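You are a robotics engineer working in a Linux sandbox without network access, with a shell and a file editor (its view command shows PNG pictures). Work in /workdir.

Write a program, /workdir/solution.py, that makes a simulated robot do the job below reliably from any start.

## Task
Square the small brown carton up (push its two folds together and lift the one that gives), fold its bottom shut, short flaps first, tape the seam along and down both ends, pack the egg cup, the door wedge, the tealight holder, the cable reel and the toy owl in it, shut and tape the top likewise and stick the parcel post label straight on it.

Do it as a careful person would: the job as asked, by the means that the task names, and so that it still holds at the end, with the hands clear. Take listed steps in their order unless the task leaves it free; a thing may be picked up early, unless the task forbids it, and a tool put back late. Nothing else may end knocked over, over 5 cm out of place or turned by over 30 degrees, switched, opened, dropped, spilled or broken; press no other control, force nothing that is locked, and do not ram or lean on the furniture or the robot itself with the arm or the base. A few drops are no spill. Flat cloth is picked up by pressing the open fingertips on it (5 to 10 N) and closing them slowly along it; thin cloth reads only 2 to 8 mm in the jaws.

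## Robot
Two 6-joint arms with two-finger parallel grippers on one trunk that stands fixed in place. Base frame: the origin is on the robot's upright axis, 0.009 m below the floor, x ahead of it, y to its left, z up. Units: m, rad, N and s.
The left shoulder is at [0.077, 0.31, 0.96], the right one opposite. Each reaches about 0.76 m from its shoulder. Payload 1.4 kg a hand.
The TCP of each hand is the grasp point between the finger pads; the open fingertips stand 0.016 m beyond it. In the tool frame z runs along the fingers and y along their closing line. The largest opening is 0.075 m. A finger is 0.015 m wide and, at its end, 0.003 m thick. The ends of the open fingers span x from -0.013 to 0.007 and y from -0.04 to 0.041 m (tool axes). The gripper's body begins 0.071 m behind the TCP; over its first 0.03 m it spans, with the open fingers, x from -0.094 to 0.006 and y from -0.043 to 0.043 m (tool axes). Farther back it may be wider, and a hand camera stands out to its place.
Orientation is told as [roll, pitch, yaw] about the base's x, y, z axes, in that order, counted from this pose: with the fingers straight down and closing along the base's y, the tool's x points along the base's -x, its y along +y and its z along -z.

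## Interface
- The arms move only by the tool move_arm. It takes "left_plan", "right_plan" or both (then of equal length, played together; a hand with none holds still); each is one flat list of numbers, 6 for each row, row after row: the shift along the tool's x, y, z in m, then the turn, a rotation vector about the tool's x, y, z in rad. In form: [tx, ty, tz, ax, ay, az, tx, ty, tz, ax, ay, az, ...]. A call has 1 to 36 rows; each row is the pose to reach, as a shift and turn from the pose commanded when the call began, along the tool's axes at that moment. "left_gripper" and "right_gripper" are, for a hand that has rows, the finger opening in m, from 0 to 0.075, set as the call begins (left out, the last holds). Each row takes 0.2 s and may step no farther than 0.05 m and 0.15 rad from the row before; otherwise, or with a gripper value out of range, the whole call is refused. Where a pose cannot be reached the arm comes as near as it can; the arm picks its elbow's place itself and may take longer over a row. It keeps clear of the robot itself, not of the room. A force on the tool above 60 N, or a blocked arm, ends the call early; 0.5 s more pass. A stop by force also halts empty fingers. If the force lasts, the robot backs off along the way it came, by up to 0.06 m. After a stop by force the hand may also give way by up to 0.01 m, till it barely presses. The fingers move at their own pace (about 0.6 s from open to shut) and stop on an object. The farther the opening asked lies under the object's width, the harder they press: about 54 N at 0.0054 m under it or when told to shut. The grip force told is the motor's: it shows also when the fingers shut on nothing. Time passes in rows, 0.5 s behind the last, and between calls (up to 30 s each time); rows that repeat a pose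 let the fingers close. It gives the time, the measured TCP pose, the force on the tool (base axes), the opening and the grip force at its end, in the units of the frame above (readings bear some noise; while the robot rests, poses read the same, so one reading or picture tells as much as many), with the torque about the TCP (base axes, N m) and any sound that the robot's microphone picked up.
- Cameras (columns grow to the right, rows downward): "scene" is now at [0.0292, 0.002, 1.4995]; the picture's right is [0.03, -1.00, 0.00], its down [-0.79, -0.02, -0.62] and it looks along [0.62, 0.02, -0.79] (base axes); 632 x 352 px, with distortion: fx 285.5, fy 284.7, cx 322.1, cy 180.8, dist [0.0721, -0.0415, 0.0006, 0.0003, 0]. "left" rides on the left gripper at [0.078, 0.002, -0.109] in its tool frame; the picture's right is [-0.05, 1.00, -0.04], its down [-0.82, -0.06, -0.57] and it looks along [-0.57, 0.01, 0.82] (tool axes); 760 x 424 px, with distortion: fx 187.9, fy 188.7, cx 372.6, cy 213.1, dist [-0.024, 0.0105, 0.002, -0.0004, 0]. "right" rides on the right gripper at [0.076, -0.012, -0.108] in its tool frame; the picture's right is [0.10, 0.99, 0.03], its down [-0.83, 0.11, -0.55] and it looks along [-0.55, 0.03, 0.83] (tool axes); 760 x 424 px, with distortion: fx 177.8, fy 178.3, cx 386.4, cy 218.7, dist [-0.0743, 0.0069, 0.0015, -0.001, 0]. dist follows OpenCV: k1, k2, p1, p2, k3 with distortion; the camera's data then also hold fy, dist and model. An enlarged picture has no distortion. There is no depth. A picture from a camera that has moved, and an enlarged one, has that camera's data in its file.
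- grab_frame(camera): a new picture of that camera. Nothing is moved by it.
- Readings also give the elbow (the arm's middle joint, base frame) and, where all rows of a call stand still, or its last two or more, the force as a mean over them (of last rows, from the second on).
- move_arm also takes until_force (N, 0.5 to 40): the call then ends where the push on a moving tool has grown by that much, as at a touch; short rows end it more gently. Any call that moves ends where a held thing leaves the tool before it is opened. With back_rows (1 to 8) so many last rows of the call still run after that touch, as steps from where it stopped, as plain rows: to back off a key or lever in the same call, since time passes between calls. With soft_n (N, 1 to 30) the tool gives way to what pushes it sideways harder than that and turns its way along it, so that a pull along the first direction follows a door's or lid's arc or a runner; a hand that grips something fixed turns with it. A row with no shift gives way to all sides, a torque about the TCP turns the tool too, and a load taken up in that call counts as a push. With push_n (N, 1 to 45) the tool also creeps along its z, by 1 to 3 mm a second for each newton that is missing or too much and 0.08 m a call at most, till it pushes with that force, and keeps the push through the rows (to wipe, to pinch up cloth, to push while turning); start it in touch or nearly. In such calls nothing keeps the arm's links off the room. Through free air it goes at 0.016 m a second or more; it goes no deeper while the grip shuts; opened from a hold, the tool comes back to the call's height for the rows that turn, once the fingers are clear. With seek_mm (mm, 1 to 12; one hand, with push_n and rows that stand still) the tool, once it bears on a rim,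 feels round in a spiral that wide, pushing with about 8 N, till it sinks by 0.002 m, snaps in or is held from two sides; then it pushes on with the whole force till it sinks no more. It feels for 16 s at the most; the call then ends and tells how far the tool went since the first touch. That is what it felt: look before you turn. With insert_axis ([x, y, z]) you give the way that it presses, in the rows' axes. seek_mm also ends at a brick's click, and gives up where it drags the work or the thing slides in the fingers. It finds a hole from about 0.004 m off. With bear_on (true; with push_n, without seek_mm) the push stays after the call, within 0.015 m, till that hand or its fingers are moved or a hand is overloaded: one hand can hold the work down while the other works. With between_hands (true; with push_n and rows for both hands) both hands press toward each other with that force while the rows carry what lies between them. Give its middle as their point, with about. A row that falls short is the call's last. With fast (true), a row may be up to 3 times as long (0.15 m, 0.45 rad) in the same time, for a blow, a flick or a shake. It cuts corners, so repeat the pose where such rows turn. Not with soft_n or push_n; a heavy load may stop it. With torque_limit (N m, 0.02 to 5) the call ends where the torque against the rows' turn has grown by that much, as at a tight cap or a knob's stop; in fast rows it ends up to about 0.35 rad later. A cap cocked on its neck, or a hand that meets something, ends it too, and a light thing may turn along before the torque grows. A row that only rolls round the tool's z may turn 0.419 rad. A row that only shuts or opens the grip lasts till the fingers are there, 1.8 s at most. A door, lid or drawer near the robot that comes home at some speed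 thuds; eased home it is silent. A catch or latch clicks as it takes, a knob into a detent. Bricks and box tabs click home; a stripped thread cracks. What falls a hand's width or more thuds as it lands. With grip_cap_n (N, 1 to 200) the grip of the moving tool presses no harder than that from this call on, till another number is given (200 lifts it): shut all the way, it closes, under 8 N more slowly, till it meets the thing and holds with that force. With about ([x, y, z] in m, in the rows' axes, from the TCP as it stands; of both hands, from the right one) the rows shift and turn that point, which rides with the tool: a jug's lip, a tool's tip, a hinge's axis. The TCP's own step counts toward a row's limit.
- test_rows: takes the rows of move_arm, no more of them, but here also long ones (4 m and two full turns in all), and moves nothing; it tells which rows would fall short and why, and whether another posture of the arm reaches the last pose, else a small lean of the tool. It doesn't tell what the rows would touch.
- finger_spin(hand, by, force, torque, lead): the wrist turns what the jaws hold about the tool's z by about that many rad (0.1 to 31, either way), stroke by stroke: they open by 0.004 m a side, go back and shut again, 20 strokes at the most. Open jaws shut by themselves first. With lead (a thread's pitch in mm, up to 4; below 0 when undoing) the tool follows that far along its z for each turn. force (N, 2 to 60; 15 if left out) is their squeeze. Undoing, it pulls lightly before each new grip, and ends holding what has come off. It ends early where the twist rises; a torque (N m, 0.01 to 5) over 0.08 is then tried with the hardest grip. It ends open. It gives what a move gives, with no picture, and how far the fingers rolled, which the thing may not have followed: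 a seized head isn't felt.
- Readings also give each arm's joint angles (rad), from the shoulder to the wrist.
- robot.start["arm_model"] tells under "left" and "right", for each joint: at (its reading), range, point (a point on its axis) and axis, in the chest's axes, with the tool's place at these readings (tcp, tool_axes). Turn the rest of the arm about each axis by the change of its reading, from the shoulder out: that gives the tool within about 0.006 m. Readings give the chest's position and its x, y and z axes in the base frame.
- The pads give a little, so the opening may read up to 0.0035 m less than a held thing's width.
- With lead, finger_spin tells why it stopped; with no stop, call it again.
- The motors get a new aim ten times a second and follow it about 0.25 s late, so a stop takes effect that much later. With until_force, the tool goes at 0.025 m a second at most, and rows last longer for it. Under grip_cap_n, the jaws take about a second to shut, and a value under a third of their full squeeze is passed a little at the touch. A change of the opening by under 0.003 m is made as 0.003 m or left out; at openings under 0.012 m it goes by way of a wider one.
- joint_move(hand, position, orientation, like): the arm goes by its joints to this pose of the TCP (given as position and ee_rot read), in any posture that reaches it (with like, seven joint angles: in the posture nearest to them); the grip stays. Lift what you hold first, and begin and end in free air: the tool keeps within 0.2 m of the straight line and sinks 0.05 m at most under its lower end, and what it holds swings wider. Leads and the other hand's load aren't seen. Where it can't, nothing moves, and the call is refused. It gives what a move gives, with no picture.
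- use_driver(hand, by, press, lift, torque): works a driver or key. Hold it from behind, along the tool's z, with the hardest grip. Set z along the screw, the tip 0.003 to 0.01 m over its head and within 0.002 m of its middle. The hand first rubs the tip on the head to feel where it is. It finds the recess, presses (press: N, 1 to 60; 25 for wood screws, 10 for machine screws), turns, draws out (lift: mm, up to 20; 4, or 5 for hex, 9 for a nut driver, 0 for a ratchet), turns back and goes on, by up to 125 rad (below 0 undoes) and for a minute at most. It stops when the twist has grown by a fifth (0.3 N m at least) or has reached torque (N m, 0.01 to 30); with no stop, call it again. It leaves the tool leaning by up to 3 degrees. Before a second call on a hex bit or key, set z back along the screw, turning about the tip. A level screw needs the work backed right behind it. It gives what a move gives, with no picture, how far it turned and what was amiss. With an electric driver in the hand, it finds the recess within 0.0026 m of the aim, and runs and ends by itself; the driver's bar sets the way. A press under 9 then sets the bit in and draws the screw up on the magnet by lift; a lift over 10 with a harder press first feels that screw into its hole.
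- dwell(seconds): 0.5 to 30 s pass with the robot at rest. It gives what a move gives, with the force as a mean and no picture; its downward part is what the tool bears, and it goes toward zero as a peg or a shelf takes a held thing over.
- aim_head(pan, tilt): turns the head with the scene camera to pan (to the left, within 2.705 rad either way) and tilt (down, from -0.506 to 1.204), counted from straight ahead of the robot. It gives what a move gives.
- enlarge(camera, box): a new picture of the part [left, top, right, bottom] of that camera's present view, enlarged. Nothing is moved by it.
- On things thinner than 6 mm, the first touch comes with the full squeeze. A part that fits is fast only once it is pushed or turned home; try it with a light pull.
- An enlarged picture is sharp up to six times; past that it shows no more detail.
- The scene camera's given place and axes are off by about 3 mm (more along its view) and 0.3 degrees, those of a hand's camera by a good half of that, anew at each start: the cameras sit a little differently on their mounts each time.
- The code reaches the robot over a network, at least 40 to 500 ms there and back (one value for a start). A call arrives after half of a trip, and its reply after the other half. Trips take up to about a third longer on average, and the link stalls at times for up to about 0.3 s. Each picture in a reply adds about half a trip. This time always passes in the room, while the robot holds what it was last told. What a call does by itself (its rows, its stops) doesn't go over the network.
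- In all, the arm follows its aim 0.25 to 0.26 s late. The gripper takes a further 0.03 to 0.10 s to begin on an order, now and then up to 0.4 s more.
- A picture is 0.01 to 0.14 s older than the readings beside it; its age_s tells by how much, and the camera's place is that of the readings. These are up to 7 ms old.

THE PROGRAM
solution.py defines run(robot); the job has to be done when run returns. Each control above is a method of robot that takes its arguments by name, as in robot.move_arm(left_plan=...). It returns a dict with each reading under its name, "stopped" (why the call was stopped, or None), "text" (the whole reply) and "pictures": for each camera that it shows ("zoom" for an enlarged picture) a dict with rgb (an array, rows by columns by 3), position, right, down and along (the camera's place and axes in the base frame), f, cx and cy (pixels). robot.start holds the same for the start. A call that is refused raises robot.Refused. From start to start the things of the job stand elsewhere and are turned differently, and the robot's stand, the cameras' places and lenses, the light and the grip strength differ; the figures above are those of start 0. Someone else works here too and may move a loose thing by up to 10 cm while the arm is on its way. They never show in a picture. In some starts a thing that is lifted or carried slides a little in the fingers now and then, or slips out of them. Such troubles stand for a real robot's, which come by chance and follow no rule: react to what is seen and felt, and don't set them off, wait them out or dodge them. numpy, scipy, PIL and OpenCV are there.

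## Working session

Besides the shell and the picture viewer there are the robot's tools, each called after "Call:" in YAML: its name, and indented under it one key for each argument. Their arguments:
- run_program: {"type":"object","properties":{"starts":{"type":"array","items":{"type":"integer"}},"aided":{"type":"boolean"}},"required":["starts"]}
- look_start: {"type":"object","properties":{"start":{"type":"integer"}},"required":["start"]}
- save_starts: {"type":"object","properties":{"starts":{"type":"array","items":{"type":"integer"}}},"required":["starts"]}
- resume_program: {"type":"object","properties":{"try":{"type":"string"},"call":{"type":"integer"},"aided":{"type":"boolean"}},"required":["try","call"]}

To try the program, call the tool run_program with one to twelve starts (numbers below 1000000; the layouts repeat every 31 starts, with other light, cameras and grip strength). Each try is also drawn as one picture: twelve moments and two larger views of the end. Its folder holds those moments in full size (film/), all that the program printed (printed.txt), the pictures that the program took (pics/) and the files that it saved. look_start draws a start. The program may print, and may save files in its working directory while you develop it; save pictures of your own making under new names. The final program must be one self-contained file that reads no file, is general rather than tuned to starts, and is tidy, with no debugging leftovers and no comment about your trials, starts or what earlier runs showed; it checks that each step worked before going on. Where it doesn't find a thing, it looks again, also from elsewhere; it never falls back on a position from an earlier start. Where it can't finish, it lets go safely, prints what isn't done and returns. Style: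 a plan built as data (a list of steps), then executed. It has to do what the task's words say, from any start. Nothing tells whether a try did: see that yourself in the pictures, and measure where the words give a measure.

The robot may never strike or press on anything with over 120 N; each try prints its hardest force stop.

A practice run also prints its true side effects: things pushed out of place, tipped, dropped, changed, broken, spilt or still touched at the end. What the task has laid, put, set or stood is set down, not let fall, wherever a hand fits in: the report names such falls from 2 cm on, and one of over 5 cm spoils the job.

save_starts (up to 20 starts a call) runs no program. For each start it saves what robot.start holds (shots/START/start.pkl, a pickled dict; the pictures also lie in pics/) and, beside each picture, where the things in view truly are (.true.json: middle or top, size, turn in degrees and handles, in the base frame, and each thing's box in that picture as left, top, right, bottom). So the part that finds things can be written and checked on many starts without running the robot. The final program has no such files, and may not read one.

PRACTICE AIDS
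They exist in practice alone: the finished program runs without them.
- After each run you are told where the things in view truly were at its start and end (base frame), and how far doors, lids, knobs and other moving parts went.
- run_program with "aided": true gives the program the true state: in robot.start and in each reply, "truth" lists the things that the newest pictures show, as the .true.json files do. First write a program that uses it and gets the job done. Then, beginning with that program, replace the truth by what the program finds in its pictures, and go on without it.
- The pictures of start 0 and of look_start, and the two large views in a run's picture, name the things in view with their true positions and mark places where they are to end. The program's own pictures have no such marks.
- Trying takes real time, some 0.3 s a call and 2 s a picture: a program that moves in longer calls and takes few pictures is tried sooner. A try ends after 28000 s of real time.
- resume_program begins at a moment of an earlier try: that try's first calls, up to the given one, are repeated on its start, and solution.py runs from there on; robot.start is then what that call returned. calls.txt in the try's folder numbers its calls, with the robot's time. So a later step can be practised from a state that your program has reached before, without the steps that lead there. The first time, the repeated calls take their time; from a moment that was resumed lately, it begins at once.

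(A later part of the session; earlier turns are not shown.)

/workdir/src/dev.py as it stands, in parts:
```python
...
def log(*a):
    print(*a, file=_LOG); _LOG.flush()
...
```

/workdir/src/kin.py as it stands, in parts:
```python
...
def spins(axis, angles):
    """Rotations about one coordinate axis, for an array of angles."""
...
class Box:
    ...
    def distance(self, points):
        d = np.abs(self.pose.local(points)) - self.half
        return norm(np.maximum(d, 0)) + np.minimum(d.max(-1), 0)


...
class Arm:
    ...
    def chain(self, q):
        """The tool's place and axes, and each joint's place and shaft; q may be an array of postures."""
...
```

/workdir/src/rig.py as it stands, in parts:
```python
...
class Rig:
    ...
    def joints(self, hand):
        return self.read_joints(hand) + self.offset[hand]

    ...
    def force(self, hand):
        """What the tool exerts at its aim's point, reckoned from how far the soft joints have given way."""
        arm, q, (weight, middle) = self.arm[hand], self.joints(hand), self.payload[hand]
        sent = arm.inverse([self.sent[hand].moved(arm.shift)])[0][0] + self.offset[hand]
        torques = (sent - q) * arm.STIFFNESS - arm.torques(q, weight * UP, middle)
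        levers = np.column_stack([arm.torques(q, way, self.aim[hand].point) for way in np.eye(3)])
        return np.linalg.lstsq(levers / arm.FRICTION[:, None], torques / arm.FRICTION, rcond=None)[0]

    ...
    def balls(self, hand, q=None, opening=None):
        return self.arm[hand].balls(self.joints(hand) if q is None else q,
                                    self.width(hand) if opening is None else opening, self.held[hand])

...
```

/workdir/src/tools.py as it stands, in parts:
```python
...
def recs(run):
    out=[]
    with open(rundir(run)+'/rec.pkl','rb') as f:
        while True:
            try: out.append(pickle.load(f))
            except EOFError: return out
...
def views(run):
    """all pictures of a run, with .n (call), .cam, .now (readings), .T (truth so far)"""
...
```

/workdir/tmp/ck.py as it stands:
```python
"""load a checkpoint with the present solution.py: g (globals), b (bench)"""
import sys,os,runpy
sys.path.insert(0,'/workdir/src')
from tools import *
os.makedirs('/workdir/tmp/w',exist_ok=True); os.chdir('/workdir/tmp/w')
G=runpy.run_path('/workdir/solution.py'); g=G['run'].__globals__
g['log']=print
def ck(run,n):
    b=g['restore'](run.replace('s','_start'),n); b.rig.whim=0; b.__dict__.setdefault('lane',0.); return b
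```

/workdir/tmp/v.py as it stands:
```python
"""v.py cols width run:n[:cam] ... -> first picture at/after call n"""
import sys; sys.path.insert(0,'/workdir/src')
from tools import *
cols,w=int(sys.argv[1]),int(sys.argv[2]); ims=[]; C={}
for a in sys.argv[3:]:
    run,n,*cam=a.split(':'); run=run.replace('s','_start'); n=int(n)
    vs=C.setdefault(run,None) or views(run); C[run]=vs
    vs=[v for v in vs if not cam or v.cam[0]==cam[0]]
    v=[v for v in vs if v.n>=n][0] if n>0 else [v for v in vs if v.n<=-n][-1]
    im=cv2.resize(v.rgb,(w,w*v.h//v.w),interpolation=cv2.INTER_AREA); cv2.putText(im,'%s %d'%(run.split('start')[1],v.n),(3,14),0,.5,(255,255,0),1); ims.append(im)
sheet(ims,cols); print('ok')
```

```bash
cd /workdir/tmp && cat > leant.py <<'E'
from ck import *
import glob
Arm=g['Arm']
for d in sorted(glob.glob('/workdir/runs/0[67]*_start*')):
    if not os.path.exists(d+'/rec.pkl') or b'leant' not in open(d+'/log.txt','rb').read(): continue
    run=d.split('/')[-1]
    for r in recs(run):
        if 'leant' in r['text']:
            line=[l for l in r['text'].split('\n') if 'leant' in l][0]
            h='right' if 'right' in line else 'left'
            a=Arm(h); q=a.joints(r[h+'_joint angles'])+r['offset'][h]
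            m,rad=a.balls(q,0)
            st=[g['Box'](g['Pose']([0.045, 0, 0.6]), (0.122, 0.45, 0.295))]
            ds=st[0].distance(m)-rad; ds[-9:-7]=9
            own=g['norm'](m[:32,None]-m[None,32:])-rad[:32,None]-rad[32:]
            own[:, -2:]=9
            i,j=np.unravel_index(own.argmin(),own.shape)
            print(run,r['n'],line[4:],np.round(q,2),'stand',ds.argmin(),'%.3f'%ds.min(),np.round(m[ds.argmin()],3),'own',i,j,'%.3f'%own.min(),'lowz %.3f'%(m[:,2]-rad).min(), 'wrist',np.round(m[-1],3))
E
python3 leant.py | cut -c1-250
```

```text
060_start12 353 right forearm leant on something, up to 4 N [-0.17  0.54  2.04  0.55 -0.01 -1.28] stand 34 0.133 [ 0.146 -0.314  1.073] own 28 6 0.091 lowz 0.753 wrist [ 0.392 -0.355  1.011]
060_start12 458 right forearm leant on something, up to 4 N [-0.02  0.5   2.14  0.47 -0.57 -1.36] stand 34 0.136 [ 0.143 -0.302  1.076] own 28 6 0.094 lowz 0.754 wrist [ 0.378 -0.307  1.007]
060_start12 459 right forearm leant on something, up to 4 N [-0.03  0.5   2.14  0.47 -0.57 -1.36] stand 34 0.136 [ 0.143 -0.302  1.076] own 28 6 0.094 lowz 0.754 wrist [ 0.377 -0.308  1.007]
060_start12 460 right forearm leant on something, up to 5 N [ 0.01  0.28  1.62  1.31 -0.57 -1.39] stand 34 0.147 [ 0.116 -0.3    1.087] own 28 6 0.053 lowz 0.905 wrist [ 0.403 -0.297  1.192]
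062_start6 498 right forearm leant on something, up to 5 N [-0.18  0.51  2.04  0.59 -0.01 -1.29] stand 34 0.136 [ 0.143 -0.315  1.076] own 28 6 0.090 lowz 0.765 wrist [ 0.39  -0.358  1.023]
064_start10 445 right forearm leant on something, up to 7 N [-0.    0.54  2.01  0.66  0.55  1.62] stand 34 0.133 [ 0.148 -0.3    1.073] own 28 6 0.087 lowz 0.762 wrist [ 0.402 -0.301  1.016]
064_start10 446 right forearm leant on something, up to 7 N [-0.    0.54  2.01  0.66  0.55  1.62] stand 34 0.133 [ 0.148 -0.3    1.073] own 28 6 0.087 lowz 0.762 wrist [ 0.402 -0.301  1.016]
064_start10 447 right forearm leant on something, up to 7 N [-0.01  0.38  1.48  1.49  0.55  1.63] stand 34 0.143 [ 0.129 -0.301  1.083] own 28 6 0.041 lowz 0.905 wrist [ 0.43  -0.304  1.193]
064_start11 378 right forearm leant on something, up to 4 N [-0.19  0.59  1.95  0.59 -0.   -1.38] stand 34 0.130 [ 0.152 -0.317  1.07 ] own 28 6 0.089 lowz 0.754 wrist [ 0.408 -0.366  1.011]
064_start11 456 right forearm leant on something, up to 7 N [-0.03  0.59  1.93  0.68  0.55  1.61] stand 34 0.129 [ 0.154 -0.303  1.069] own 28 6 0.086 lowz 0.760 wrist [ 0.419 -0.313  1.014]
064_start11 457 right forearm leant on something, up to 7 N [-0.03  0.59  1.93  0.67  0.55  1.61] stand 34 0.129 [ 0.154 -0.303  1.069] own 28 6 0.086 lowz 0.760 wrist [ 0.419 -0.313  1.014]
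064_start11 458 right forearm leant on something, up to 7 N [-0.05  0.45  1.38  1.51  0.55  1.63] stand 34 0.139 [ 0.137 -0.304  1.079] own 28 6 0.039 lowz 0.905 wrist [ 0.446 -0.321  1.192]
064_start11 495 right forearm leant on something, up to 5 N [-0.07  0.56  2.    0.57 -0.58 -1.45] stand 34 0.132 [ 0.15  -0.306  1.072] own 28 6 0.090 lowz 0.758 wrist [ 0.404 -0.324  1.01 ]
064_start11 496 right forearm leant on something, up to 6 N [-0.07  0.56  2.    0.56 -0.57 -1.45] stand 34 0.132 [ 0.15  -0.306  1.072] own 28 6 0.091 lowz 0.757 wrist [ 0.404 -0.324  1.01 ]
064_start11 497 right forearm leant on something, up to 6 N [-0.04  0.37  1.49  1.39 -0.57 -1.49] stand 34 0.143 [ 0.128 -0.303  1.083] own 28 6 0.047 lowz 0.905 wrist [ 0.428 -0.316  1.193]
064_start14 367 right forearm leant on something, up to 5 N [-0.33  0.56  1.99  0.58 -0.02 -1.21] stand 34 0.132 [ 0.145 -0.329  1.072] own 28 6 0.090 lowz 0.756 wrist [ 0.388 -0.411  1.014]
064_start14 487 right forearm leant on something, up to 4 N [-0.22  0.48  2.16  0.41 -0.58 -1.22] stand 34 0.137 [ 0.139 -0.317  1.077] own 28 6 0.095 lowz 0.756 wrist [ 0.365 -0.367  1.008]
064_start5 469 right forearm leant on something, up to 4 N [0.12 0.61 1.88 0.65 0.57 1.4 ] stand 34 0.128 [ 0.155 -0.289  1.068] own 28 6 0.087 lowz 0.767 wrist [ 0.425 -0.258  1.019]
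064_start5 470 right forearm leant on something, up to 4 N [0.12 0.61 1.88 0.64 0.57 1.4 ] stand 34 0.128 [ 0.155 -0.289  1.068] own 28 6 0.088 lowz 0.766 wrist [ 0.425 -0.257  1.019]
064_start5 471 right forearm leant on something, up to 4 N [0.1  0.48 1.29 1.46 0.57 1.42] stand 34 0.137 [ 0.141 -0.292  1.077] own 28 6 0.043 lowz 0.905 wrist [ 0.453 -0.261  1.203]
065_start13 511 right forearm leant on something, up to 4 N [-0.04  0.53  2.13  0.3  -0.52 -1.52] stand 34 0.134 [ 0.147 -0.303  1.074] own 28 6 0.099 lowz 0.746 wrist [ 0.38  -0.312  0.998]
065_start13 512 right forearm leant on something, up to 4 N [ 0.01  0.14  1.79  1.08 -0.52 -1.58] stand 34 0.151 [ 0.098 -0.3    1.091] own 28 6 0.066 lowz 0.905 wrist [ 0.367 -0.297  1.192]
065_start13 550 right forearm leant on something, up to 8 N [0.01 0.51 2.08 0.59 0.56 1.57] stand 34 0.135 [ 0.145 -0.3    1.075] own 28 6 0.090 lowz 0.758 wrist [ 0.388 -0.298  1.012]
065_start13 551 right forearm leant on something, up to 8 N [0.01 0.52 2.08 0.58 0.56 1.57] stand 34 0.135 [ 0.145 -0.3    1.075] own 28 6 0.090 lowz 0.758 wrist [ 0.389 -0.298  1.011]
065_start13 552 right forearm leant on something, up to 7 N [-0.01  0.32  1.57  1.43  0.56  1.59] stand 34 0.145 [ 0.122 -0.301  1.085] own 28 6 0.045 lowz 0.905 wrist [ 0.415 -0.303  1.19 ]
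065_start13 589 right forearm leant on something, up to 7 N [-0.03  0.5   2.12  0.53 -0.57 -1.51] stand 34 0.136 [ 0.143 -0.303  1.076] own 28 6 0.092 lowz 0.756 wrist [ 0.38  -0.311  1.009]
065_start13 590 right forearm leant on something, up to 7 N [-0.03  0.5   2.12  0.53 -0.57 -1.51] stand 34 0.136 [ 0.143 -0.303  1.076] own 28 6 0.092 lowz 0.756 wrist [ 0.38  -0.311  1.009]
065_start13 591 right forearm leant on something, up to 7 N [-0.01  0.29  1.6   1.39 -0.57 -1.54] stand 34 0.146 [ 0.118 -0.301  1.086] own 28 6 0.048 lowz 0.905 wrist [ 0.408 -0.303  1.191]
065_start13 836 right forearm leant on something, up to 4 N [-0.54  1.04  1.61  1.2   0.94 -0.35] stand 34 0.088 [ 0.175 -0.368  1.027] own 31 6 0.025 lowz 0.758 wrist [ 0.417 -0.512  0.907]
065_start19 399 right forearm leant on something, up to 6 N [-0.12  0.68  1.78  0.67 -0.01 -1.51] stand 34 0.122 [ 0.163 -0.313  1.062] own 28 6 0.086 lowz 0.754 wrist [ 0.444 -0.348  1.011]
065_start19 486 right forearm leant on something, up to 6 N [0.02 0.69 1.76 0.71 0.57 1.48] stand 34 0.122 [ 0.164 -0.298  1.062] own 28 6 0.085 lowz 0.759 wrist [ 0.45  -0.294  1.012]
065_start19 487 right forearm leant on something, up to 6 N [0.02 0.69 1.76 0.71 0.57 1.48] stand 34 0.122 [ 0.164 -0.298  1.062] own 28 6 0.085 lowz 0.760 wrist [ 0.45  -0.294  1.013]
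065_start19 488 right forearm leant on something, up to 6 N [-0.    0.57  1.2   1.5   0.57  1.5 ] stand 34 0.131 [ 0.152 -0.3    1.071] own 28 6 0.040 lowz 0.905 wrist [ 0.475 -0.301  1.191]
065_start19 525 right forearm leant on something, up to 6 N [-0.01  0.67  1.78  0.74 -0.56 -1.59] stand 34 0.123 [ 0.162 -0.301  1.063] own 28 6 0.084 lowz 0.761 wrist [ 0.446 -0.305  1.015]
065_start19 526 right forearm leant on something, up to 7 N [-0.01  0.67  1.78  0.74 -0.56 -1.59] stand 34 0.123 [ 0.162 -0.301  1.063] own 28 6 0.084 lowz 0.761 wrist [ 0.446 -0.305  1.015]
065_start19 527 right forearm leant on something, up to 6 N [ 0.01  0.54  1.25  1.5  -0.56 -1.6 ] stand 34 0.133 [ 0.148 -0.3    1.073] own 28 6 0.040 lowz 0.905 wrist [ 0.467 -0.298  1.192]
065_start2 364 right forearm leant on something, up to 6 N [-0.15  0.53  2.04  0.57 -0.   -1.42] stand 34 0.134 [ 0.146 -0.313  1.074] own 28 6 0.091 lowz 0.758 wrist [ 0.393 -0.349  1.015]
065_start2 443 right forearm leant on something, up to 7 N [0.02 0.52 2.04 0.61 0.56 1.55] stand 34 0.134 [ 0.146 -0.298  1.074] own 28 6 0.089 lowz 0.764 wrist [ 0.397 -0.294  1.018]
065_start2 444 right forearm leant on something, up to 7 N [0.02 0.52 2.04 0.61 0.56 1.56] stand 34 0.134 [ 0.146 -0.298  1.074] own 28 6 0.089 lowz 0.764 wrist [ 0.397 -0.294  1.018]
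065_start2 445 right forearm leant on something, up to 7 N [0.   0.35 1.51 1.45 0.56 1.57] stand 34 0.144 [ 0.126 -0.3    1.084] own 28 6 0.044 lowz 0.905 wrist [ 0.423 -0.3    1.195]
065_start2 482 right forearm leant on something, up to 6 N [-0.01  0.49  2.11  0.55 -0.56 -1.49] stand 34 0.137 [ 0.142 -0.301  1.077] own 28 6 0.091 lowz 0.761 wrist [ 0.382 -0.304  1.015]
065_start2 483 right forearm leant on something, up to 6 N [-0.01  0.49  2.11  0.54 -0.56 -1.49] stand 34 0.137 [ 0.142 -0.301  1.077] own 28 6 0.091 lowz 0.761 wrist [ 0.382 -0.304  1.014]
065_start2 484 right forearm leant on something, up to 6 N [ 0.    0.28  1.59  1.4  -0.56 -1.51] stand 34 0.147 [ 0.117 -0.3    1.087] own 28 6 0.047 lowz 0.905 wrist [ 0.405 -0.299  1.197]
065_start2 532 right forearm leant on something, up to 7 N [-0.9   0.84  1.97  0.81  1.03 -1.42] stand 24 0.081 [ 0.264 -0.478  0.803] own 31 6 0.068 lowz 0.765 wrist [ 0.281 -0.576  0.923]
065_start23 388 right forearm leant on something, up to 4 N [-0.18  0.56  1.99  0.57 -0.01 -1.27] stand 34 0.132 [ 0.149 -0.316  1.072] own 28 6 0.090 lowz 0.754 wrist [ 0.4   -0.362  1.012]
065_start23 507 right forearm leant on something, up to 5 N [-0.06  0.5   2.12  0.48 -0.58 -1.36] stand 34 0.136 [ 0.143 -0.305  1.076] own 28 6 0.093 lowz 0.757 wrist [ 0.381 -0.318  1.009]
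065_start23 508 right forearm leant on something, up to 6 N [-0.06  0.51  2.11  0.48 -0.58 -1.36] stand 34 0.136 [ 0.144 -0.305  1.076] own 28 6 0.093 lowz 0.756 wrist [ 0.381 -0.318  1.009]
065_start23 509 right forearm leant on something, up to 6 N [-0.03  0.29  1.6   1.32 -0.57 -1.39] stand 34 0.146 [ 0.118 -0.302  1.086] own 28 6 0.052 lowz 0.905 wrist [ 0.407 -0.31   1.192]
065_start23 548 right forearm leant on something, up to 6 N [0.03 0.5  2.14 0.36 0.4  1.68] stand 34 0.136 [ 0.143 -0.298  1.076] own 28 6 0.097 lowz 0.747 wrist [ 0.376 -0.291  1.005]
065_start7 401 right forearm leant on something, up to 4 N [-0.19  0.47  2.15  0.51 -0.01 -1.37] stand 34 0.138 [ 0.138 -0.315  1.078] own 28 6 0.092 lowz 0.757 wrist [ 0.368 -0.359  1.014]
065_start8 442 right forearm leant on something, up to 6 N [-0.02  0.49  1.99  0.72  0.56  1.58] stand 34 0.136 [ 0.143 -0.302  1.076] own 28 6 0.084 lowz 0.782 wrist [ 0.403 -0.306  1.036]
065_start8 443 right forearm leant on something, up to 7 N [-0.02  0.49  1.99  0.71  0.56  1.58] stand 34 0.136 [ 0.143 -0.302  1.076] own 28 6 0.085 lowz 0.782 wrist [ 0.402 -0.306  1.035]
065_start8 444 right forearm leant on something, up to 7 N [-0.04  0.35  1.42  1.48  0.56  1.57] stand 34 0.144 [ 0.125 -0.303  1.084] own 28 6 0.042 lowz 0.905 wrist [ 0.422 -0.314  1.219]
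065_start8 482 right forearm leant on something, up to 5 N [-0.05  0.44  2.1   0.61 -0.57 -1.44] stand 34 0.140 [ 0.136 -0.304  1.08 ] own 28 6 0.089 lowz 0.779 wrist [ 0.38  -0.317  1.033]
065_start8 483 right forearm leant on something, up to 5 N [-0.05  0.44  2.1   0.61 -0.57 -1.44] stand 34 0.140 [ 0.136 -0.304  1.08 ] own 28 6 0.089 lowz 0.779 wrist [ 0.38  -0.317  1.033]
065_start8 484 right forearm leant on something, up to 5 N [-0.03  0.28  1.51  1.45 -0.57 -1.46] stand 34 0.147 [ 0.117 -0.302  1.087] own 28 6 0.044 lowz 0.905 wrist [ 0.406 -0.31   1.218]
065_start8 787 right forearm leant on something, up to 8 N [-0.98  0.7   2.71 -1.31  0.84  1.81] stand 40 -0.031 [ 0.163 -0.452  0.909] own 28 6 0.080 lowz 0.794 wrist [ 0.163 -0.452  0.909]
067_start0 505 right forearm leant on something, up to 5 N [-0.01  0.78  1.52  0.93  0.55  1.63] stand 34 0.114 [ 0.173 -0.301  1.053] own 28 6 0.075 lowz 0.774 wrist [ 0.489 -0.303  1.027]
067_start0 506 right forearm leant on something, up to 6 N [-0.02  0.65  1.03  1.5   0.56  1.55] stand 34 0.125 [ 0.16  -0.302  1.065] own 28 6 0.040 lowz 0.905 wrist [ 0.491 -0.309  1.201]
067_start0 534 right forearm leant on something, up to 6 N [-0.01  0.78  1.53  0.92  0.55  1.65] stand 34 0.114 [ 0.173 -0.301  1.054] own 28 6 0.075 lowz 0.774 wrist [ 0.487 -0.303  1.027]
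067_start0 535 right forearm leant on something, up to 7 N [-0.03  0.64  1.06  1.5   0.55  1.58] stand 34 0.126 [ 0.159 -0.302  1.066] own 28 6 0.040 lowz 0.905 wrist [ 0.488 -0.311  1.201]
067_start0 563 right forearm leant on something, up to 6 N [-0.    0.77  1.54  0.92  0.55  1.66] stand 34 0.114 [ 0.172 -0.3    1.054] own 28 6 0.075 lowz 0.774 wrist [ 0.486 -0.302  1.027]
067_start0 564 right forearm leant on something, up to 6 N [-0.02  0.64  1.05  1.51  0.55  1.59] stand 34 0.126 [ 0.159 -0.302  1.066] own 28 6 0.040 lowz 0.905 wrist [ 0.488 -0.31   1.203]
067_start10 440 right forearm leant on something, up to 7 N [-0.01  0.53  2.03  0.65  0.55  1.6 ] stand 34 0.134 [ 0.147 -0.3    1.074] own 28 6 0.087 lowz 0.763 wrist [ 0.398 -0.302  1.016]
067_start10 441 right forearm leant on something, up to 7 N [-0.01  0.53  2.03  0.64  0.55  1.6 ] stand 34 0.134 [ 0.147 -0.3    1.074] own 28 6 0.087 lowz 0.763 wrist [ 0.398 -0.302  1.016]
067_start10 442 right forearm leant on something, up to 7 N [-0.01  0.37  1.48  1.48  0.55  1.6 ] stand 34 0.143 [ 0.127 -0.301  1.083] own 28 6 0.042 lowz 0.905 wrist [ 0.427 -0.305  1.196]
067_start11 470 right forearm leant on something, up to 8 N [-0.03  0.5   2.09  0.6   0.56  1.6 ] stand 34 0.136 [ 0.143 -0.303  1.076] own 28 6 0.089 lowz 0.761 wrist [ 0.385 -0.311  1.014]
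067_start11 471 right forearm leant on something, up to 7 N [-0.03  0.5   2.09  0.6   0.56  1.61] stand 34 0.136 [ 0.143 -0.303  1.076] own 28 6 0.089 lowz 0.762 wrist [ 0.385 -0.311  1.015]
067_start11 472 right forearm leant on something, up to 7 N [-0.05  0.31  1.58  1.45  0.56  1.62] stand 34 0.146 [ 0.12  -0.303  1.086] own 28 6 0.044 lowz 0.905 wrist [ 0.411 -0.319  1.192]
067_start11 509 right forearm leant on something, up to 6 N [-0.09  0.47  2.15  0.51 -0.57 -1.43] stand 34 0.138 [ 0.14  -0.307  1.078] own 28 6 0.092 lowz 0.759 wrist [ 0.372 -0.328  1.012]
067_start11 510 right forearm leant on something, up to 6 N [-0.09  0.47  2.15  0.5  -0.57 -1.43] stand 34 0.138 [ 0.14  -0.307  1.078] own 28 6 0.093 lowz 0.759 wrist [ 0.372 -0.327  1.011]
067_start11 511 right forearm leant on something, up to 5 N [-0.06  0.26  1.64  1.35 -0.57 -1.47] stand 34 0.148 [ 0.114 -0.303  1.088] own 28 6 0.050 lowz 0.905 wrist [ 0.398 -0.32   1.194]
067_start12 512 right forearm leant on something, up to 4 N [-0.04  0.56  2.09  0.32 -0.52 -1.57] stand 34 0.132 [ 0.15  -0.303  1.072] own 28 6 0.098 lowz 0.745 wrist [ 0.389 -0.313  0.997]
067_start12 551 right forearm leant on something, up to 9 N [0.   0.56 2.02 0.55 0.58 1.52] stand 34 0.132 [ 0.151 -0.3    1.072] own 28 6 0.091 lowz 0.754 wrist [ 0.402 -0.298  1.007]
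067_start12 552 right forearm leant on something, up to 8 N [0.01 0.56 2.02 0.55 0.58 1.52] stand 34 0.132 [ 0.15  -0.299  1.072] own 28 6 0.091 lowz 0.755 wrist [ 0.401 -0.298  1.007]
067_start12 553 right forearm leant on something, up to 8 N [-0.02  0.4   1.5   1.42  0.58  1.55] stand 34 0.142 [ 0.131 -0.301  1.082] own 28 6 0.046 lowz 0.905 wrist [ 0.434 -0.307  1.182]
067_start12 590 right forearm leant on something, up to 8 N [-0.02  0.53  2.07  0.54 -0.55 -1.54] stand 34 0.134 [ 0.147 -0.302  1.074] own 28 6 0.091 lowz 0.753 wrist [ 0.39  -0.306  1.007]
067_start12 591 right forearm leant on something, up to 9 N [-0.02  0.53  2.07  0.54 -0.55 -1.54] stand 34 0.134 [ 0.147 -0.302  1.074] own 28 6 0.091 lowz 0.753 wrist [ 0.391 -0.306  1.007]
067_start12 592 right forearm leant on something, up to 8 N [-0.01  0.33  1.58  1.39 -0.55 -1.56] stand 34 0.145 [ 0.123 -0.301  1.085] own 28 6 0.048 lowz 0.905 wrist [ 0.418 -0.304  1.184]
067_start12 814 right forearm leant on something, up to 11 N [-0.57  0.99  2.16  1.04  1.12 -1.67] stand 24 0.043 [ 0.23  -0.342  0.818] own 28 6 0.069 lowz 0.749 wrist [ 0.31  -0.462  0.86 ]
067_start14 448 right forearm leant on something, up to 4 N [-0.31  0.55  2.01  0.57 -0.01 -1.26] stand 34 0.133 [ 0.144 -0.327  1.073] own 28 6 0.090 lowz 0.756 wrist [ 0.386 -0.406  1.014]
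067_start14 449 right forearm leant on something, up to 4 N [-0.32  0.28  1.58  1.34 -0.01 -1.26] stand 34 0.147 [ 0.114 -0.318  1.087] own 28 6 0.051 lowz 0.905 wrist [ 0.388 -0.407  1.202]
067_start14 528 right forearm leant on something, up to 10 N [-0.15  0.54  2.    0.68  0.54  1.73] stand 34 0.133 [ 0.146 -0.313  1.073] own 28 6 0.086 lowz 0.765 wrist [ 0.399 -0.352  1.019]
067_start14 529 right forearm leant on something, up to 10 N [-0.17  0.38  1.47  1.5   0.52  1.72] stand 34 0.143 [ 0.128 -0.311  1.083] own 28 6 0.040 lowz 0.905 wrist [ 0.424 -0.361  1.196]
067_start14 557 right forearm leant on something, up to 5 N [-0.16  0.57  2.04  0.77  0.52  1.76] stand 34 0.131 [ 0.15  -0.315  1.071] own 28 6 0.082 lowz 0.752 wrist [ 0.394 -0.355  1.003]
067_start14 596 right forearm leant on something, up to 4 N [-0.21  0.46  2.19  0.42 -0.59 -1.3 ] stand 34 0.138 [ 0.137 -0.316  1.078] own 28 6 0.095 lowz 0.757 wrist [ 0.358 -0.363  1.009]
067_start14 597 right forearm leant on something, up to 5 N [-0.21  0.46  2.19  0.42 -0.58 -1.3 ] stand 34 0.138 [ 0.137 -0.316  1.078] own 28 6 0.095 lowz 0.757 wrist [ 0.359 -0.363  1.009]
067_start14 598 right forearm leant on something, up to 4 N [-0.17  0.23  1.67  1.28 -0.58 -1.34] stand 34 0.149 [ 0.109 -0.308  1.089] own 28 6 0.054 lowz 0.905 wrist [ 0.386 -0.356  1.196]
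067_start16 523 right forearm leant on something, up to 5 N [-0.09  0.58  1.92  0.62 -0.   -1.43] stand 34 0.130 [ 0.153 -0.308  1.07 ] own 28 6 0.089 lowz 0.761 wrist [ 0.418 -0.331  1.019]
067_start16 602 right forearm leant on something, up to 7 N [0.07 0.57 1.93 0.66 0.56 1.54] stand 34 0.131 [ 0.151 -0.294  1.071] own 28 6 0.087 lowz 0.767 wrist [ 0.417 -0.277  1.021]
067_start16 603 right forearm leant on something, up to 6 N [0.07 0.57 1.93 0.66 0.56 1.54] stand 34 0.131 [ 0.151 -0.294  1.071] own 28 6 0.087 lowz 0.767 wrist [ 0.417 -0.276  1.021]
067_start16 604 right forearm leant on something, up to 6 N [0.04 0.44 1.38 1.48 0.56 1.56] stand 34 0.139 [ 0.136 -0.297  1.079] own 28 6 0.041 lowz 0.905 wrist [ 0.445 -0.283  1.195]
067_start16 627 right forearm leant on something, up to 7 N [ 0.02  0.55  1.96  0.67 -0.57 -1.53] stand 34 0.132 [ 0.149 -0.298  1.072] own 28 6 0.086 lowz 0.769 wrist [ 0.411 -0.292  1.021]
067_start16 628 right forearm leant on something, up to 7 N [ 0.05  0.41  1.43  1.47 -0.56 -1.57] stand 34 0.141 [ 0.132 -0.297  1.081] own 28 6 0.042 lowz 0.905 wrist [ 0.436 -0.282  1.197]
067_start16 656 right forearm leant on something, up to 7 N [ 0.02  0.55  1.96  0.67 -0.56 -1.53] stand 34 0.132 [ 0.149 -0.298  1.072] own 28 6 0.087 lowz 0.767 wrist [ 0.411 -0.294  1.021]
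067_start16 657 right forearm leant on something, up to 7 N [ 0.05  0.42  1.41  1.48 -0.56 -1.57] stand 34 0.141 [ 0.134 -0.296  1.081] own 28 6 0.042 lowz 0.905 wrist [ 0.439 -0.281  1.197]
067_start16 684 right forearm leant on something, up to 6 N [ 0.02  0.55  1.97  0.64 -0.56 -1.54] stand 34 0.132 [ 0.15  -0.298  1.072] own 28 6 0.088 lowz 0.766 wrist [ 0.41  -0.294  1.02 ]
067_start16 685 right forearm leant on something, up to 7 N [ 0.02  0.55  1.97  0.64 -0.56 -1.54] stand 34 0.132 [ 0.15  -0.298  1.072] own 28 6 0.088 lowz 0.766 wrist [ 0.41  -0.293  1.02 ]
067_start16 686 right forearm leant on something, up to 6 N [ 0.05  0.41  1.42  1.48 -0.56 -1.57] stand 34 0.141 [ 0.133 -0.297  1.081] own 28 6 0.042 lowz 0.905 wrist [ 0.437 -0.283  1.198]
067_start16 866 right forearm leant on something, up to 7 N [-0.51  0.92  2.18  0.98  1.18 -1.78] stand 24 0.059 [ 0.246 -0.332  0.829] own 28 6 0.072 lowz 0.760 wrist [ 0.323 -0.446  0.879]
067_start3 386 right forearm leant on something, up to 5 N [-0.17  0.5   2.06  0.57 -0.   -1.44] stand 34 0.136 [ 0.142 -0.314  1.076] own 28 6 0.090 lowz 0.762 wrist [ 0.386 -0.356  1.02 ]
067_start3 480 right forearm leant on something, up to 8 N [0.01 0.5  2.07 0.58 0.57 1.53] stand 34 0.136 [ 0.143 -0.299  1.076] own 28 6 0.090 lowz 0.765 wrist [ 0.389 -0.297  1.018]
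067_start3 481 right forearm leant on something, up to 8 N [0.01 0.5  2.07 0.58 0.57 1.53] stand 34 0.136 [ 0.143 -0.299  1.076] own 28 6 0.090 lowz 0.765 wrist [ 0.389 -0.297  1.018]
067_start3 482 right forearm leant on something, up to 8 N [-0.01  0.33  1.53  1.45  0.56  1.55] stand 34 0.145 [ 0.123 -0.301  1.085] own 28 6 0.044 lowz 0.905 wrist [ 0.418 -0.304  1.197]
067_start3 520 right forearm leant on something, up to 8 N [-0.01  0.45  2.15  0.53 -0.57 -1.51] stand 34 0.139 [ 0.138 -0.301  1.079] own 28 6 0.092 lowz 0.764 wrist [ 0.372 -0.304  1.017]
067_start3 521 right forearm leant on something, up to 8 N [-0.01  0.46  2.15  0.52 -0.57 -1.51] stand 34 0.139 [ 0.138 -0.301  1.079] own 28 6 0.092 lowz 0.764 wrist [ 0.372 -0.304  1.016]
067_start3 522 right forearm leant on something, up to 7 N [ 0.01  0.25  1.64  1.41 -0.57 -1.55] stand 34 0.148 [ 0.112 -0.299  1.088] own 28 6 0.046 lowz 0.905 wrist [ 0.396 -0.295  1.197]
067_start4 506 right forearm leant on something, up to 7 N [-0.04  0.44  2.13  0.63  0.55  1.6 ] stand 34 0.139 [ 0.137 -0.303  1.079] own 28 6 0.088 lowz 0.771 wrist [ 0.375 -0.312  1.024]
067_start4 507 right forearm leant on something, up to 8 N [-0.04  0.44  2.13  0.62  0.55  1.61] stand 34 0.139 [ 0.137 -0.303  1.079] own 28 6 0.089 lowz 0.770 wrist [ 0.375 -0.312  1.024]
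067_start4 508 right forearm leant on something, up to 8 N [-0.05  0.27  1.57  1.5   0.55  1.63] stand 34 0.147 [ 0.115 -0.303  1.087] own 28 6 0.040 lowz 0.905 wrist [ 0.403 -0.318  1.206]
067_start4 546 right forearm leant on something, up to 5 N [-0.09  0.39  2.23  0.51 -0.57 -1.41] stand 18 0.134 [ 0.321 -0.339  0.863] own 28 6 0.092 lowz 0.767 wrist [ 0.353 -0.326  1.02 ]
067_start4 547 right forearm leant on something, up to 5 N [-0.09  0.39  2.23  0.5  -0.57 -1.41] stand 18 0.134 [ 0.321 -0.339  0.863] own 28 6 0.093 lowz 0.767 wrist [ 0.353 -0.325  1.02 ]
067_start4 548 right forearm leant on something, up to 5 N [-0.05  0.19  1.67  1.38 -0.57 -1.45] stand 34 0.150 [ 0.104 -0.302  1.09 ] own 28 6 0.048 lowz 0.905 wrist [ 0.38  -0.317  1.208]
067_start6 397 right forearm leant on something, up to 5 N [-0.19  0.49  2.06  0.58 -0.   -1.36] stand 34 0.137 [ 0.14  -0.315  1.077] own 28 6 0.090 lowz 0.765 wrist [ 0.384 -0.362  1.023]
067_start9 688 right forearm leant on something, up to 5 N [-0.27  0.47  2.2   0.41 -0.59 -1.3 ] stand 18 0.136 [ 0.323 -0.394  0.848] own 28 6 0.096 lowz 0.753 wrist [ 0.353 -0.381  1.005]
068_start17 468 right forearm leant on something, up to 5 N [0.   0.49 2.12 0.5  0.56 1.58] stand 34 0.136 [ 0.143 -0.3    1.076] own 28 6 0.093 lowz 0.757 wrist [ 0.38  -0.3    1.011]
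068_start17 469 right forearm leant on something, up to 5 N [0.   0.49 2.12 0.5  0.56 1.58] stand 34 0.136 [ 0.142 -0.3    1.076] own 28 6 0.093 lowz 0.757 wrist [ 0.38  -0.3    1.011]
068_start17 470 right forearm leant on something, up to 5 N [-0.01  0.29  1.6   1.34  0.56  1.6 ] stand 34 0.147 [ 0.118 -0.301  1.087] own 28 6 0.051 lowz 0.905 wrist [ 0.407 -0.304  1.195]
068_start18 408 right forearm leant on something, up to 5 N [-0.02  0.54  2.07  0.36 -0.53 -1.56] stand 34 0.133 [ 0.148 -0.302  1.073] own 28 6 0.097 lowz 0.754 wrist [ 0.391 -0.307  1.006]
068_start20 276 right forearm leant on something, up to 5 N [-0.52  0.92  2.13  1.06  1.18 -0.59] stand 28 0.068 [ 0.28  -0.425  0.84 ] own 31 6 0.013 lowz 0.769 wrist [ 0.332 -0.455  0.882]
068_start21 263 right forearm leant on something, up to 5 N [-0.55  0.94  2.13  1.05  1.16 -0.56] stand 28 0.061 [ 0.273 -0.429  0.835] own 31 6 0.016 lowz 0.764 wrist [ 0.326 -0.462  0.876]
070_start16 444 right forearm leant on something, up to 7 N [ 0.05  0.67  1.83  0.45 -0.53 -1.52] stand 34 0.124 [ 0.161 -0.295  1.064] own 28 6 0.094 lowz 0.756 wrist [ 0.438 -0.281  1.008]
070_start58 711 right forearm leant on something, up to 7 N [-0.54  1.02  1.64  1.2   0.92 -0.72] stand 34 0.089 [ 0.174 -0.368  1.029] own 31 6 0.025 lowz 0.765 wrist [ 0.412 -0.512  0.907]
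072_start1012 709 right forearm leant on something, up to 8 N [-0.54  0.96  1.7   1.2   0.93 -0.73] stand 34 0.096 [ 0.17  -0.366  1.036] own 31 6 0.025 lowz 0.780 wrist [ 0.406 -0.507  0.922]
072_start1022 746 right forearm leant on something, up to 5 N [-0.56  1.07  1.49  1.32  0.91 -1.09] stand 34 0.084 [ 0.175 -0.372  1.023] own 31 6 0.047 lowz 0.767 wrist [ 0.429 -0.531  0.914]
074_start1026 272 right forearm leant on something, up to 15 N [-0.5   0.81  2.09  0.97  1.24 -1.04] stand 28 0.094 [ 0.306 -0.435  0.864] own 31 6 0.020 lowz 0.787 wrist [ 0.349 -0.459  0.92 ]
074_start1026 273 right forearm leant on something, up to 21 N [-0.56  0.81  2.1   1.08  1.13 -0.9 ] stand 28 0.078 [ 0.29  -0.444  0.87 ] own 31 6 0.021 lowz 0.790 wrist [ 0.337 -0.474  0.919]
074_start1026 275 right forearm leant on something, up to 23 N [-0.56  0.81  2.1   1.09  1.13 -0.9 ] stand 28 0.078 [ 0.29  -0.445  0.87 ] own 31 6 0.021 lowz 0.790 wrist [ 0.337 -0.474  0.919]
074_start1026 276 right forearm leant on something, up to 22 N [-0.56  0.81  2.1   1.09  1.13 -0.9 ] stand 28 0.078 [ 0.29  -0.445  0.87 ] own 31 6 0.021 lowz 0.790 wrist [ 0.337 -0.474  0.919]
074_start1026 277 right forearm leant on something, up to 22 N [-1.34 -0.02  1.79  1.39  0.    0.03] stand 0 0.104 [ 0.113 -0.514  0.984] own 31 5 0.031 lowz 0.905 wrist [ 0.122 -0.56   1.235]
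074_start1026 706 right forearm leant on something, up to 5 N [-0.43  0.8   2.07  0.87  0.99 -0.88] stand 34 0.112 [ 0.164 -0.348  1.052] own 31 6 0.042 lowz 0.776 wrist [ 0.362 -0.439  0.923]
074_start1028 443 right forearm leant on something, up to 5 N [-0.02  0.66  1.82  0.49 -0.53 -1.6 ] stand 34 0.124 [ 0.161 -0.302  1.064] own 28 6 0.093 lowz 0.759 wrist [ 0.439 -0.306  1.011]
074_start1028 444 right forearm leant on something, up to 7 N [-0.02  0.67  1.82  0.49 -0.53 -1.6 ] stand 34 0.124 [ 0.162 -0.302  1.064] own 28 6 0.093 lowz 0.757 wrist [ 0.439 -0.306  1.01 ]
074_start1030 299 right forearm leant on something, up to 11 N [-0.48  0.95  2.09  0.92  1.21 -0.67] stand 28 0.085 [ 0.297 -0.423  0.826] own 31 6 0.018 lowz 0.753 wrist [ 0.344 -0.448  0.877]
074_start1030 300 right forearm leant on something, up to 13 N [-0.55  0.95  2.1   1.04  1.15 -0.53] stand 28 0.066 [ 0.278 -0.432  0.831] own 31 6 0.018 lowz 0.759 wrist [ 0.33  -0.464  0.874]
074_start1030 302 right forearm leant on something, up to 8 N [-0.55  0.95  2.1   1.05  1.15 -0.53] stand 28 0.066 [ 0.278 -0.433  0.831] own 31 6 0.018 lowz 0.759 wrist [ 0.33  -0.465  0.874]
074_start1030 303 right forearm leant on something, up to 4 N [-1.38 -0.06  1.87  1.33  0.01  0.08] stand 0 0.090 [ 0.099 -0.507  0.972] own 31 5 0.040 lowz 0.905 wrist [ 0.108 -0.552  1.223]
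074_start1030 850 right forearm leant on something, up to 14 N [-1.38 -0.05  1.86  1.33  0.01  0.07] stand 0 0.094 [ 0.101 -0.512  0.974] own 31 5 0.040 lowz 0.905 wrist [ 0.11  -0.554  1.225]
074_start1037 711 right forearm leant on something, up to 17 N [-0.8   1.05  1.86  1.26  1.14 -1.69] stand 28 0.077 [ 0.27  -0.515  0.829] own 28 6 0.056 lowz 0.755 wrist [ 0.314 -0.56   0.868]
```

```bash
cd /workdir/tmp && cat > leant.py <<'E'
from ck import *
import glob
Arm=g['Arm']; spins=g['spins']
rows=[]
for d in sorted(glob.glob('/workdir/runs/07[0234]*_start*')+glob.glob('/workdir/runs/06[789]*_start*')):
    if not os.path.exists(d+'/rec.pkl'): continue
    run=d.split('/')[-1]; R=[r for r in recs(run) if 'left_joint angles' in r]
    for r,nx in zip(R,R[1:]):
        for h in ('left','right'):
            a=Arm(h); q=a.joints(r[h+'_joint angles'])+r['offset'][h]
            if abs(q[4])<0.6 or q[3]<0.5: continue
            m,rad=a.balls(q,0)
            own=g['norm'](m[31]-m[32:39])-rad[31]-rad[32:39]
            if own.min()>0.05: continue
            p,_,pts,_=a.chain(q); qq=q-a.ZERO
            F=spins(2,qq[0])@spins(1,qq[1])@spins(1,qq[2])
            f=lambda r:(h+' forearm leant') in r['text']
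            rows.append((f(r) and f(nx),f(r) or f(nx),run,r['n'],h,np.round(q[3:],2),np.round((m[31]-pts[3])@F,3),round(own.min(),3)))
import pickle; pickle.dump(rows,open('/workdir/tmp/leant.pkl','wb'))
print(len(rows))
for r in rows:
    if r[0]: print(*r)
print()
seen=set()
for r in sorted([r for r in rows if not r[1]],key=lambda r:r[-1]):
    k=(r[2],r[4],r[3]//10)
    if k in seen: continue
    seen.add(k); print(*r)
    if len(seen)>14: break
E
python3 leant.py | cut -c1-150
```

```text
1485
True True 074_start1026 272 right [ 0.97  1.24 -1.04] [-0.063  0.078 -0.024] 0.02
True True 074_start1026 273 right [ 1.08  1.13 -0.9 ] [-0.07   0.083 -0.04 ] 0.021
True True 074_start1026 275 right [ 1.09  1.13 -0.9 ] [-0.07   0.083 -0.04 ] 0.021
True True 074_start1026 276 right [ 1.09  1.13 -0.9 ] [-0.07   0.083 -0.04 ] 0.021
True True 074_start1030 299 right [ 0.92  1.21 -0.67] [-0.072  0.069 -0.073] 0.018
True True 074_start1030 300 right [ 1.04  1.15 -0.53] [-0.08   0.067 -0.084] 0.018
True True 074_start1030 302 right [ 1.05  1.15 -0.53] [-0.08   0.067 -0.084] 0.018

False False 072_start1014 369 right [ 0.98 -0.85  0.19] [-0.057 -0.049 -0.142] -0.022
False False 072_start1014 371 right [ 0.97 -0.85  0.19] [-0.056 -0.049 -0.142] -0.022
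False False 072_start1014 399 right [ 0.96 -0.85  0.18] [-0.055 -0.048 -0.143] -0.021
False False 072_start1014 401 right [ 0.96 -0.85  0.18] [-0.055 -0.048 -0.143] -0.021
False False 072_start1014 419 right [ 0.96 -0.84  0.18] [-0.054 -0.049 -0.143] -0.021
False False 072_start1014 421 right [ 0.96 -0.84  0.18] [-0.054 -0.049 -0.143] -0.021
False False 072_start1014 431 right [ 0.96 -0.84  0.18] [-0.054 -0.049 -0.143] -0.021
False False 072_start1014 389 right [ 0.92 -0.86  0.19] [-0.05  -0.05  -0.144] -0.018
False False 072_start1014 449 right [ 0.94 -0.83  0.2 ] [-0.051 -0.05  -0.144] -0.018
False False 072_start1014 451 right [ 0.94 -0.83  0.2 ] [-0.051 -0.05  -0.144] -0.018
False False 072_start1014 461 right [ 0.86 -0.81  0.18] [-0.039 -0.048 -0.149] -0.013
False False 070_start24 600 right [ 1.4   1.06 -0.02] [-0.111  0.04  -0.114] -0.006
False False 067_start4 293 right [ 1.33  1.21 -0.68] [-0.094  0.07  -0.037] -0.003
False False 067_start6 272 right [ 1.29  1.24 -0.39] [-0.103  0.058 -0.074] -0.003
False False 074_start1037 256 right [ 1.41  1.2  -0.67] [-0.097  0.07  -0.032] -0.003
```

```bash
cd /workdir/tmp && cat > l2.py <<'E'
from ck import *
for run,n in (('074s1026',273),('074s1030',300),('074s1037',711),('074s1026',706),('072s1012',709),('070s58',711),('072s1022',746),('074s1037',256),('068s20',276)):
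    b=ck(run,n); rig=b.rig
    m,rad=rig.balls('right')
    out=[]
    for name,boxes in rig.obstacles.items():
        d=np.min([box.distance(m) for box in boxes],0)-rad; d[-9:-7]=9; d[:18]=9
        if d.min()<.06: out.append('%s %d %.3f'%(name,d.argmin(),d.min()))
    print(run,n,'level %.3f'%b.level,out,np.round(rig.force('right'),1), b.gun, np.round(rig.offset['right'],3))
E
python3 l2.py; cd ..; python3 tmp/v.py 1 900 074s1026:274:s
```

```text
074s1026 273 level 0.743 ['table 26 0.046'] [-3.8 -4.   3.4] [0.4400 -0.4996 0.7728 | -180.0 -1.2 66.2] [-0.01   0.    -0.02  -0.011  0.014  0.031]
074s1030 300 level 0.740 ['table 24 0.021', 'carton 19 0.042'] [-12.9 -19.8   7.8] [0.3749 -0.6076 0.7697 | -179.9 1.0 58.4] [-0.015 -0.01   0.019 -0.006  0.038  0.025]
074s1037 711 level 0.734 ['table 26 0.023'] [ 0.1  0.1 -0. ] [0.3774 -0.6841 0.7629 | 180.0 1.0 58.0] [-0.001  0.013  0.011 -0.037 -0.003  0.015]
074s1026 706 level 0.743 ['table 24 0.032', 'carton 19 0.026'] [ 4.  6. -1.] [0.4392 -0.5016 0.7732 | -180.0 -1.5 66.1] [-0.01   0.    -0.02  -0.011  0.014  0.031]
072s1012 709 level 0.750 ['table 24 0.031', 'tape gun 28 0.052'] [-1.3  3.8  0.3] [0.4195 -0.5598 0.7794 | -179.9 -0.6 66.7] [-0.022 -0.003 -0.017  0.019  0.063 -0.033]
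070s58 711 level 0.744 ['table 24 0.030'] [-0.5  4.4 -0. ] [0.4599 -0.5604 0.7736 | -180.0 -1.9 74.0] [ 0.006  0.006 -0.    -0.005 -0.007  0.003]
072s1022 746 level 0.740 ['table 26 0.032'] [-0.7 -1.4  0.2] [0.4792 -0.5222 0.7694 | 179.9 -1.2 65.8] [-0.007 -0.002  0.025 -0.015  0.004  0.093]
074s1037 256 level 0.734 ['table 24 0.033'] [-1.1 -0.4  1.1] [0.3800 -0.6802 0.7631 | 180.0 -0.5 57.9] [-0.001  0.013  0.011 -0.037 -0.003  0.015]
068s20 276 level 0.744 ['table 26 0.027', 'carton 19 0.025'] [ 5.2  6.  -1.3] [0.4002 -0.5587 0.7734 | -179.9 -1.8 66.4] [-0.02   0.018 -0.005 -0.008  0.065 -0.035]
ok
```

View /workdir/tmp/a.png

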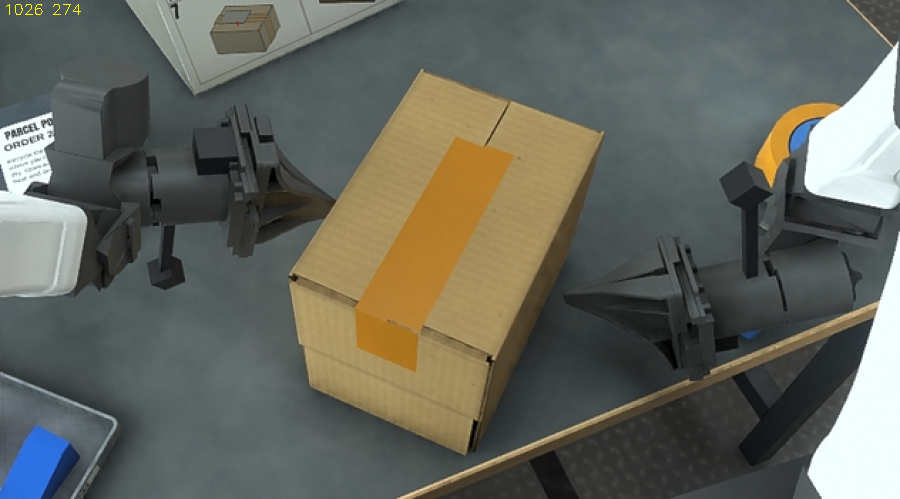

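```bash
cd /workdir/tmp && cat > l2.py <<'E'
from ck import *
import cv2
def cyl(rig,h,a0=.04,a1=.1,r=.033):
    p,R,pts,sh=rig.arm[h].chain(rig.joints(h)); c,s=pts[4],sh[4]; u=sh[3]; v=np.cross(s,u)
    return np.array([c+a*s+r*(np.cos(t)*u+np.sin(t)*v) for a in (a0,a1) for t in np.linspace(0,6.28,40)]),c,s
for run,n in (('074s1026',273),('074s1030',300),('074s1037',711),('074s1026',706),('072s1012',709),('070s58',711),('072s1022',746),('074s1037',256),('068s20',276),('074s1028',444)):
    b=ck(run,n); rig=b.rig
    P,c,s=cyl(rig,'right')
    out=[]
    for name,boxes in rig.obstacles.items():
        d=np.min([box.distance(P) for box in boxes],0); e=min(box.distance(c+.075*s) for box in boxes)-.04
        if d.min()<.04: out.append('%s %.3f ball %.3f'%(name,d.min(),e))
    print(run,n,out)
b=ck('074s1026',274)
v=[v for v in views('074_start1026',274,274)] if 0 else None
import inspect; print(inspect.getsource(views))
E
python3 l2.py; cd ..; grep -n "\[31\]\|OUTRIG\|18:\|:18\|balls(" src/*.py | grep -v "^src/dev\|^src/fake" | cut -c1-200
```

```text
074s1026 273 ['table 0.029 ball 0.030']
074s1030 300 ['table -0.008 ball -0.008']
074s1037 711 ['table -0.006 ball -0.007']
074s1026 706 ['table 0.034 ball 0.036']
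072s1012 709 ['table 0.026 ball 0.027', 'tape gun 0.001 ball -0.017']
070s58 711 ['table 0.025 ball 0.026', 'tape gun 0.013 ball 0.007']
072s1022 746 ['table 0.033 ball 0.034', 'tape gun 0.007 ball -0.004']
074s1037 256 ['table 0.007 ball 0.007', 'tape gun 0.002 ball 0.003']
068s20 276 ['table -0.004 ball -0.005']
074s1028 444 ['carton 0.027 ball -0.007']
def views(run):
    """all pictures of a run, with .n (call), .cam, .now (readings), .T (truth so far)"""
    fs=[f for f in sorted(glob.glob(rundir(run)+'/pics/*.png'),key=lambda f:int(os.path.basename(f).split('_')[0])) if not os.path.basename(f).startswith('000')]
    rs=recs(run); k=sum(r['name'] in('grab_frame','enlarge') for r in rs)
    out=[];now=None;T={}
    metas=[(f,json.load(open(f[:-4]+'.json'))) for f in fs]; i=0
    for r in rs:
        if 'left_position' in r: now=r
        for t in r.get('truth',[]): T[short(t['name'])]=dict(t,n=r['n'])
        if r['name'] in('grab_frame','enlarge'):
            c=list(r['cams'].values())[0]
            j=next((j for j in range(i,len(metas)) if abs(metas[j][1]['f']-c['f'])<.01 and abs(metas[j][1]['cx']-c['cx'])<.01 and np.allclose(metas[j][1]['position'],c['position'],atol=1e-5)),None)
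            if j is None: continue
            i=j+1
            v=load(metas[j][0]); v.n=r['n']; v.cam=r['args']['camera']; v.now=now; v.T=dict(T); v.zoom=r['name']=='enlarge'
            if v.cam in HANDS and now:
                v.mount=P(now,v.cam).inv()*v.pose; v.q=ARM[v.cam].joints(now[v.cam+'_joint angles']); v.pose=ARM[v.cam].forward(v.q+r['offset'][v.cam])*v.mount
            if now: v.arms=arms_of(now,r['offset'])
            out.append(v)
    return out

src/bench.py:196:            view.arms = arm.balls(view.q + x[:6], view.opening)
src/kin.py:171:    OUTRIGGERS, SHOULDER, UPPER = slice(31, -9), slice(-9, -7), slice(-9, -2)
src/kin.py:238:    def balls(self, q, opening, held=None):
src/pack.py:75:    middles, radii = rig.balls('right', rig.arm['right'].inverse([pose])[0][0])
src/rig.py:119:        view.arms = tuple(np.concatenate(part) for part in zip(*(self.balls(h) for h in HANDS)))
src/rig.py:122:    def balls(self, hand, q=None, opening=None):
src/rig.py:123:        return self.arm[hand].balls(self.joints(hand) if q is None else q,
src/rig.py:128:        middles, radii = self.balls(hand, q, opening)
src/rig.py:131:        own = norm(middles[:, Arm.OUTRIGGERS, None] - middles[:, None, Arm.UPPER]) - radii[Arm.OUTRIGGERS, None] - radii[Arm.UPPER]
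src/rig.py:133:        return room if 'arm' in ignore else np.minimum(room, self.apart((middles, radii), self.balls(OTHER[hand])))
src/rig.py:137:        a, b = (np.r_[radii[:18] - 0.01, radii[18:-9], radii[-9:] + self.berth] for _, radii in (mine, theirs))
src/tools.py:71:    b=[ARM[h].balls(ARM[h].joints(now[h+'_joint angles'])+(0 if off is None else off[h]),now[h+'_gripper_width']) for h in HANDS]
src/touch.py:36:        middles, radii = rig.balls(hand, q[kept], opening)
src/touch.py:38:        cost[kept] += shortfall(gaps[:, np.r_[2:9, 11:18]].min(1), 0.008) + 2 * shortfall(gaps[:, 18:].min(1), 0.02)
src/touch.py:77:        middles, radii = rig.balls(hand, q[best], 0.0)
src/touch.py:137:        view.pose, view.arms = arm.forward(q) * view.mount, rig.balls(hand, q)
```

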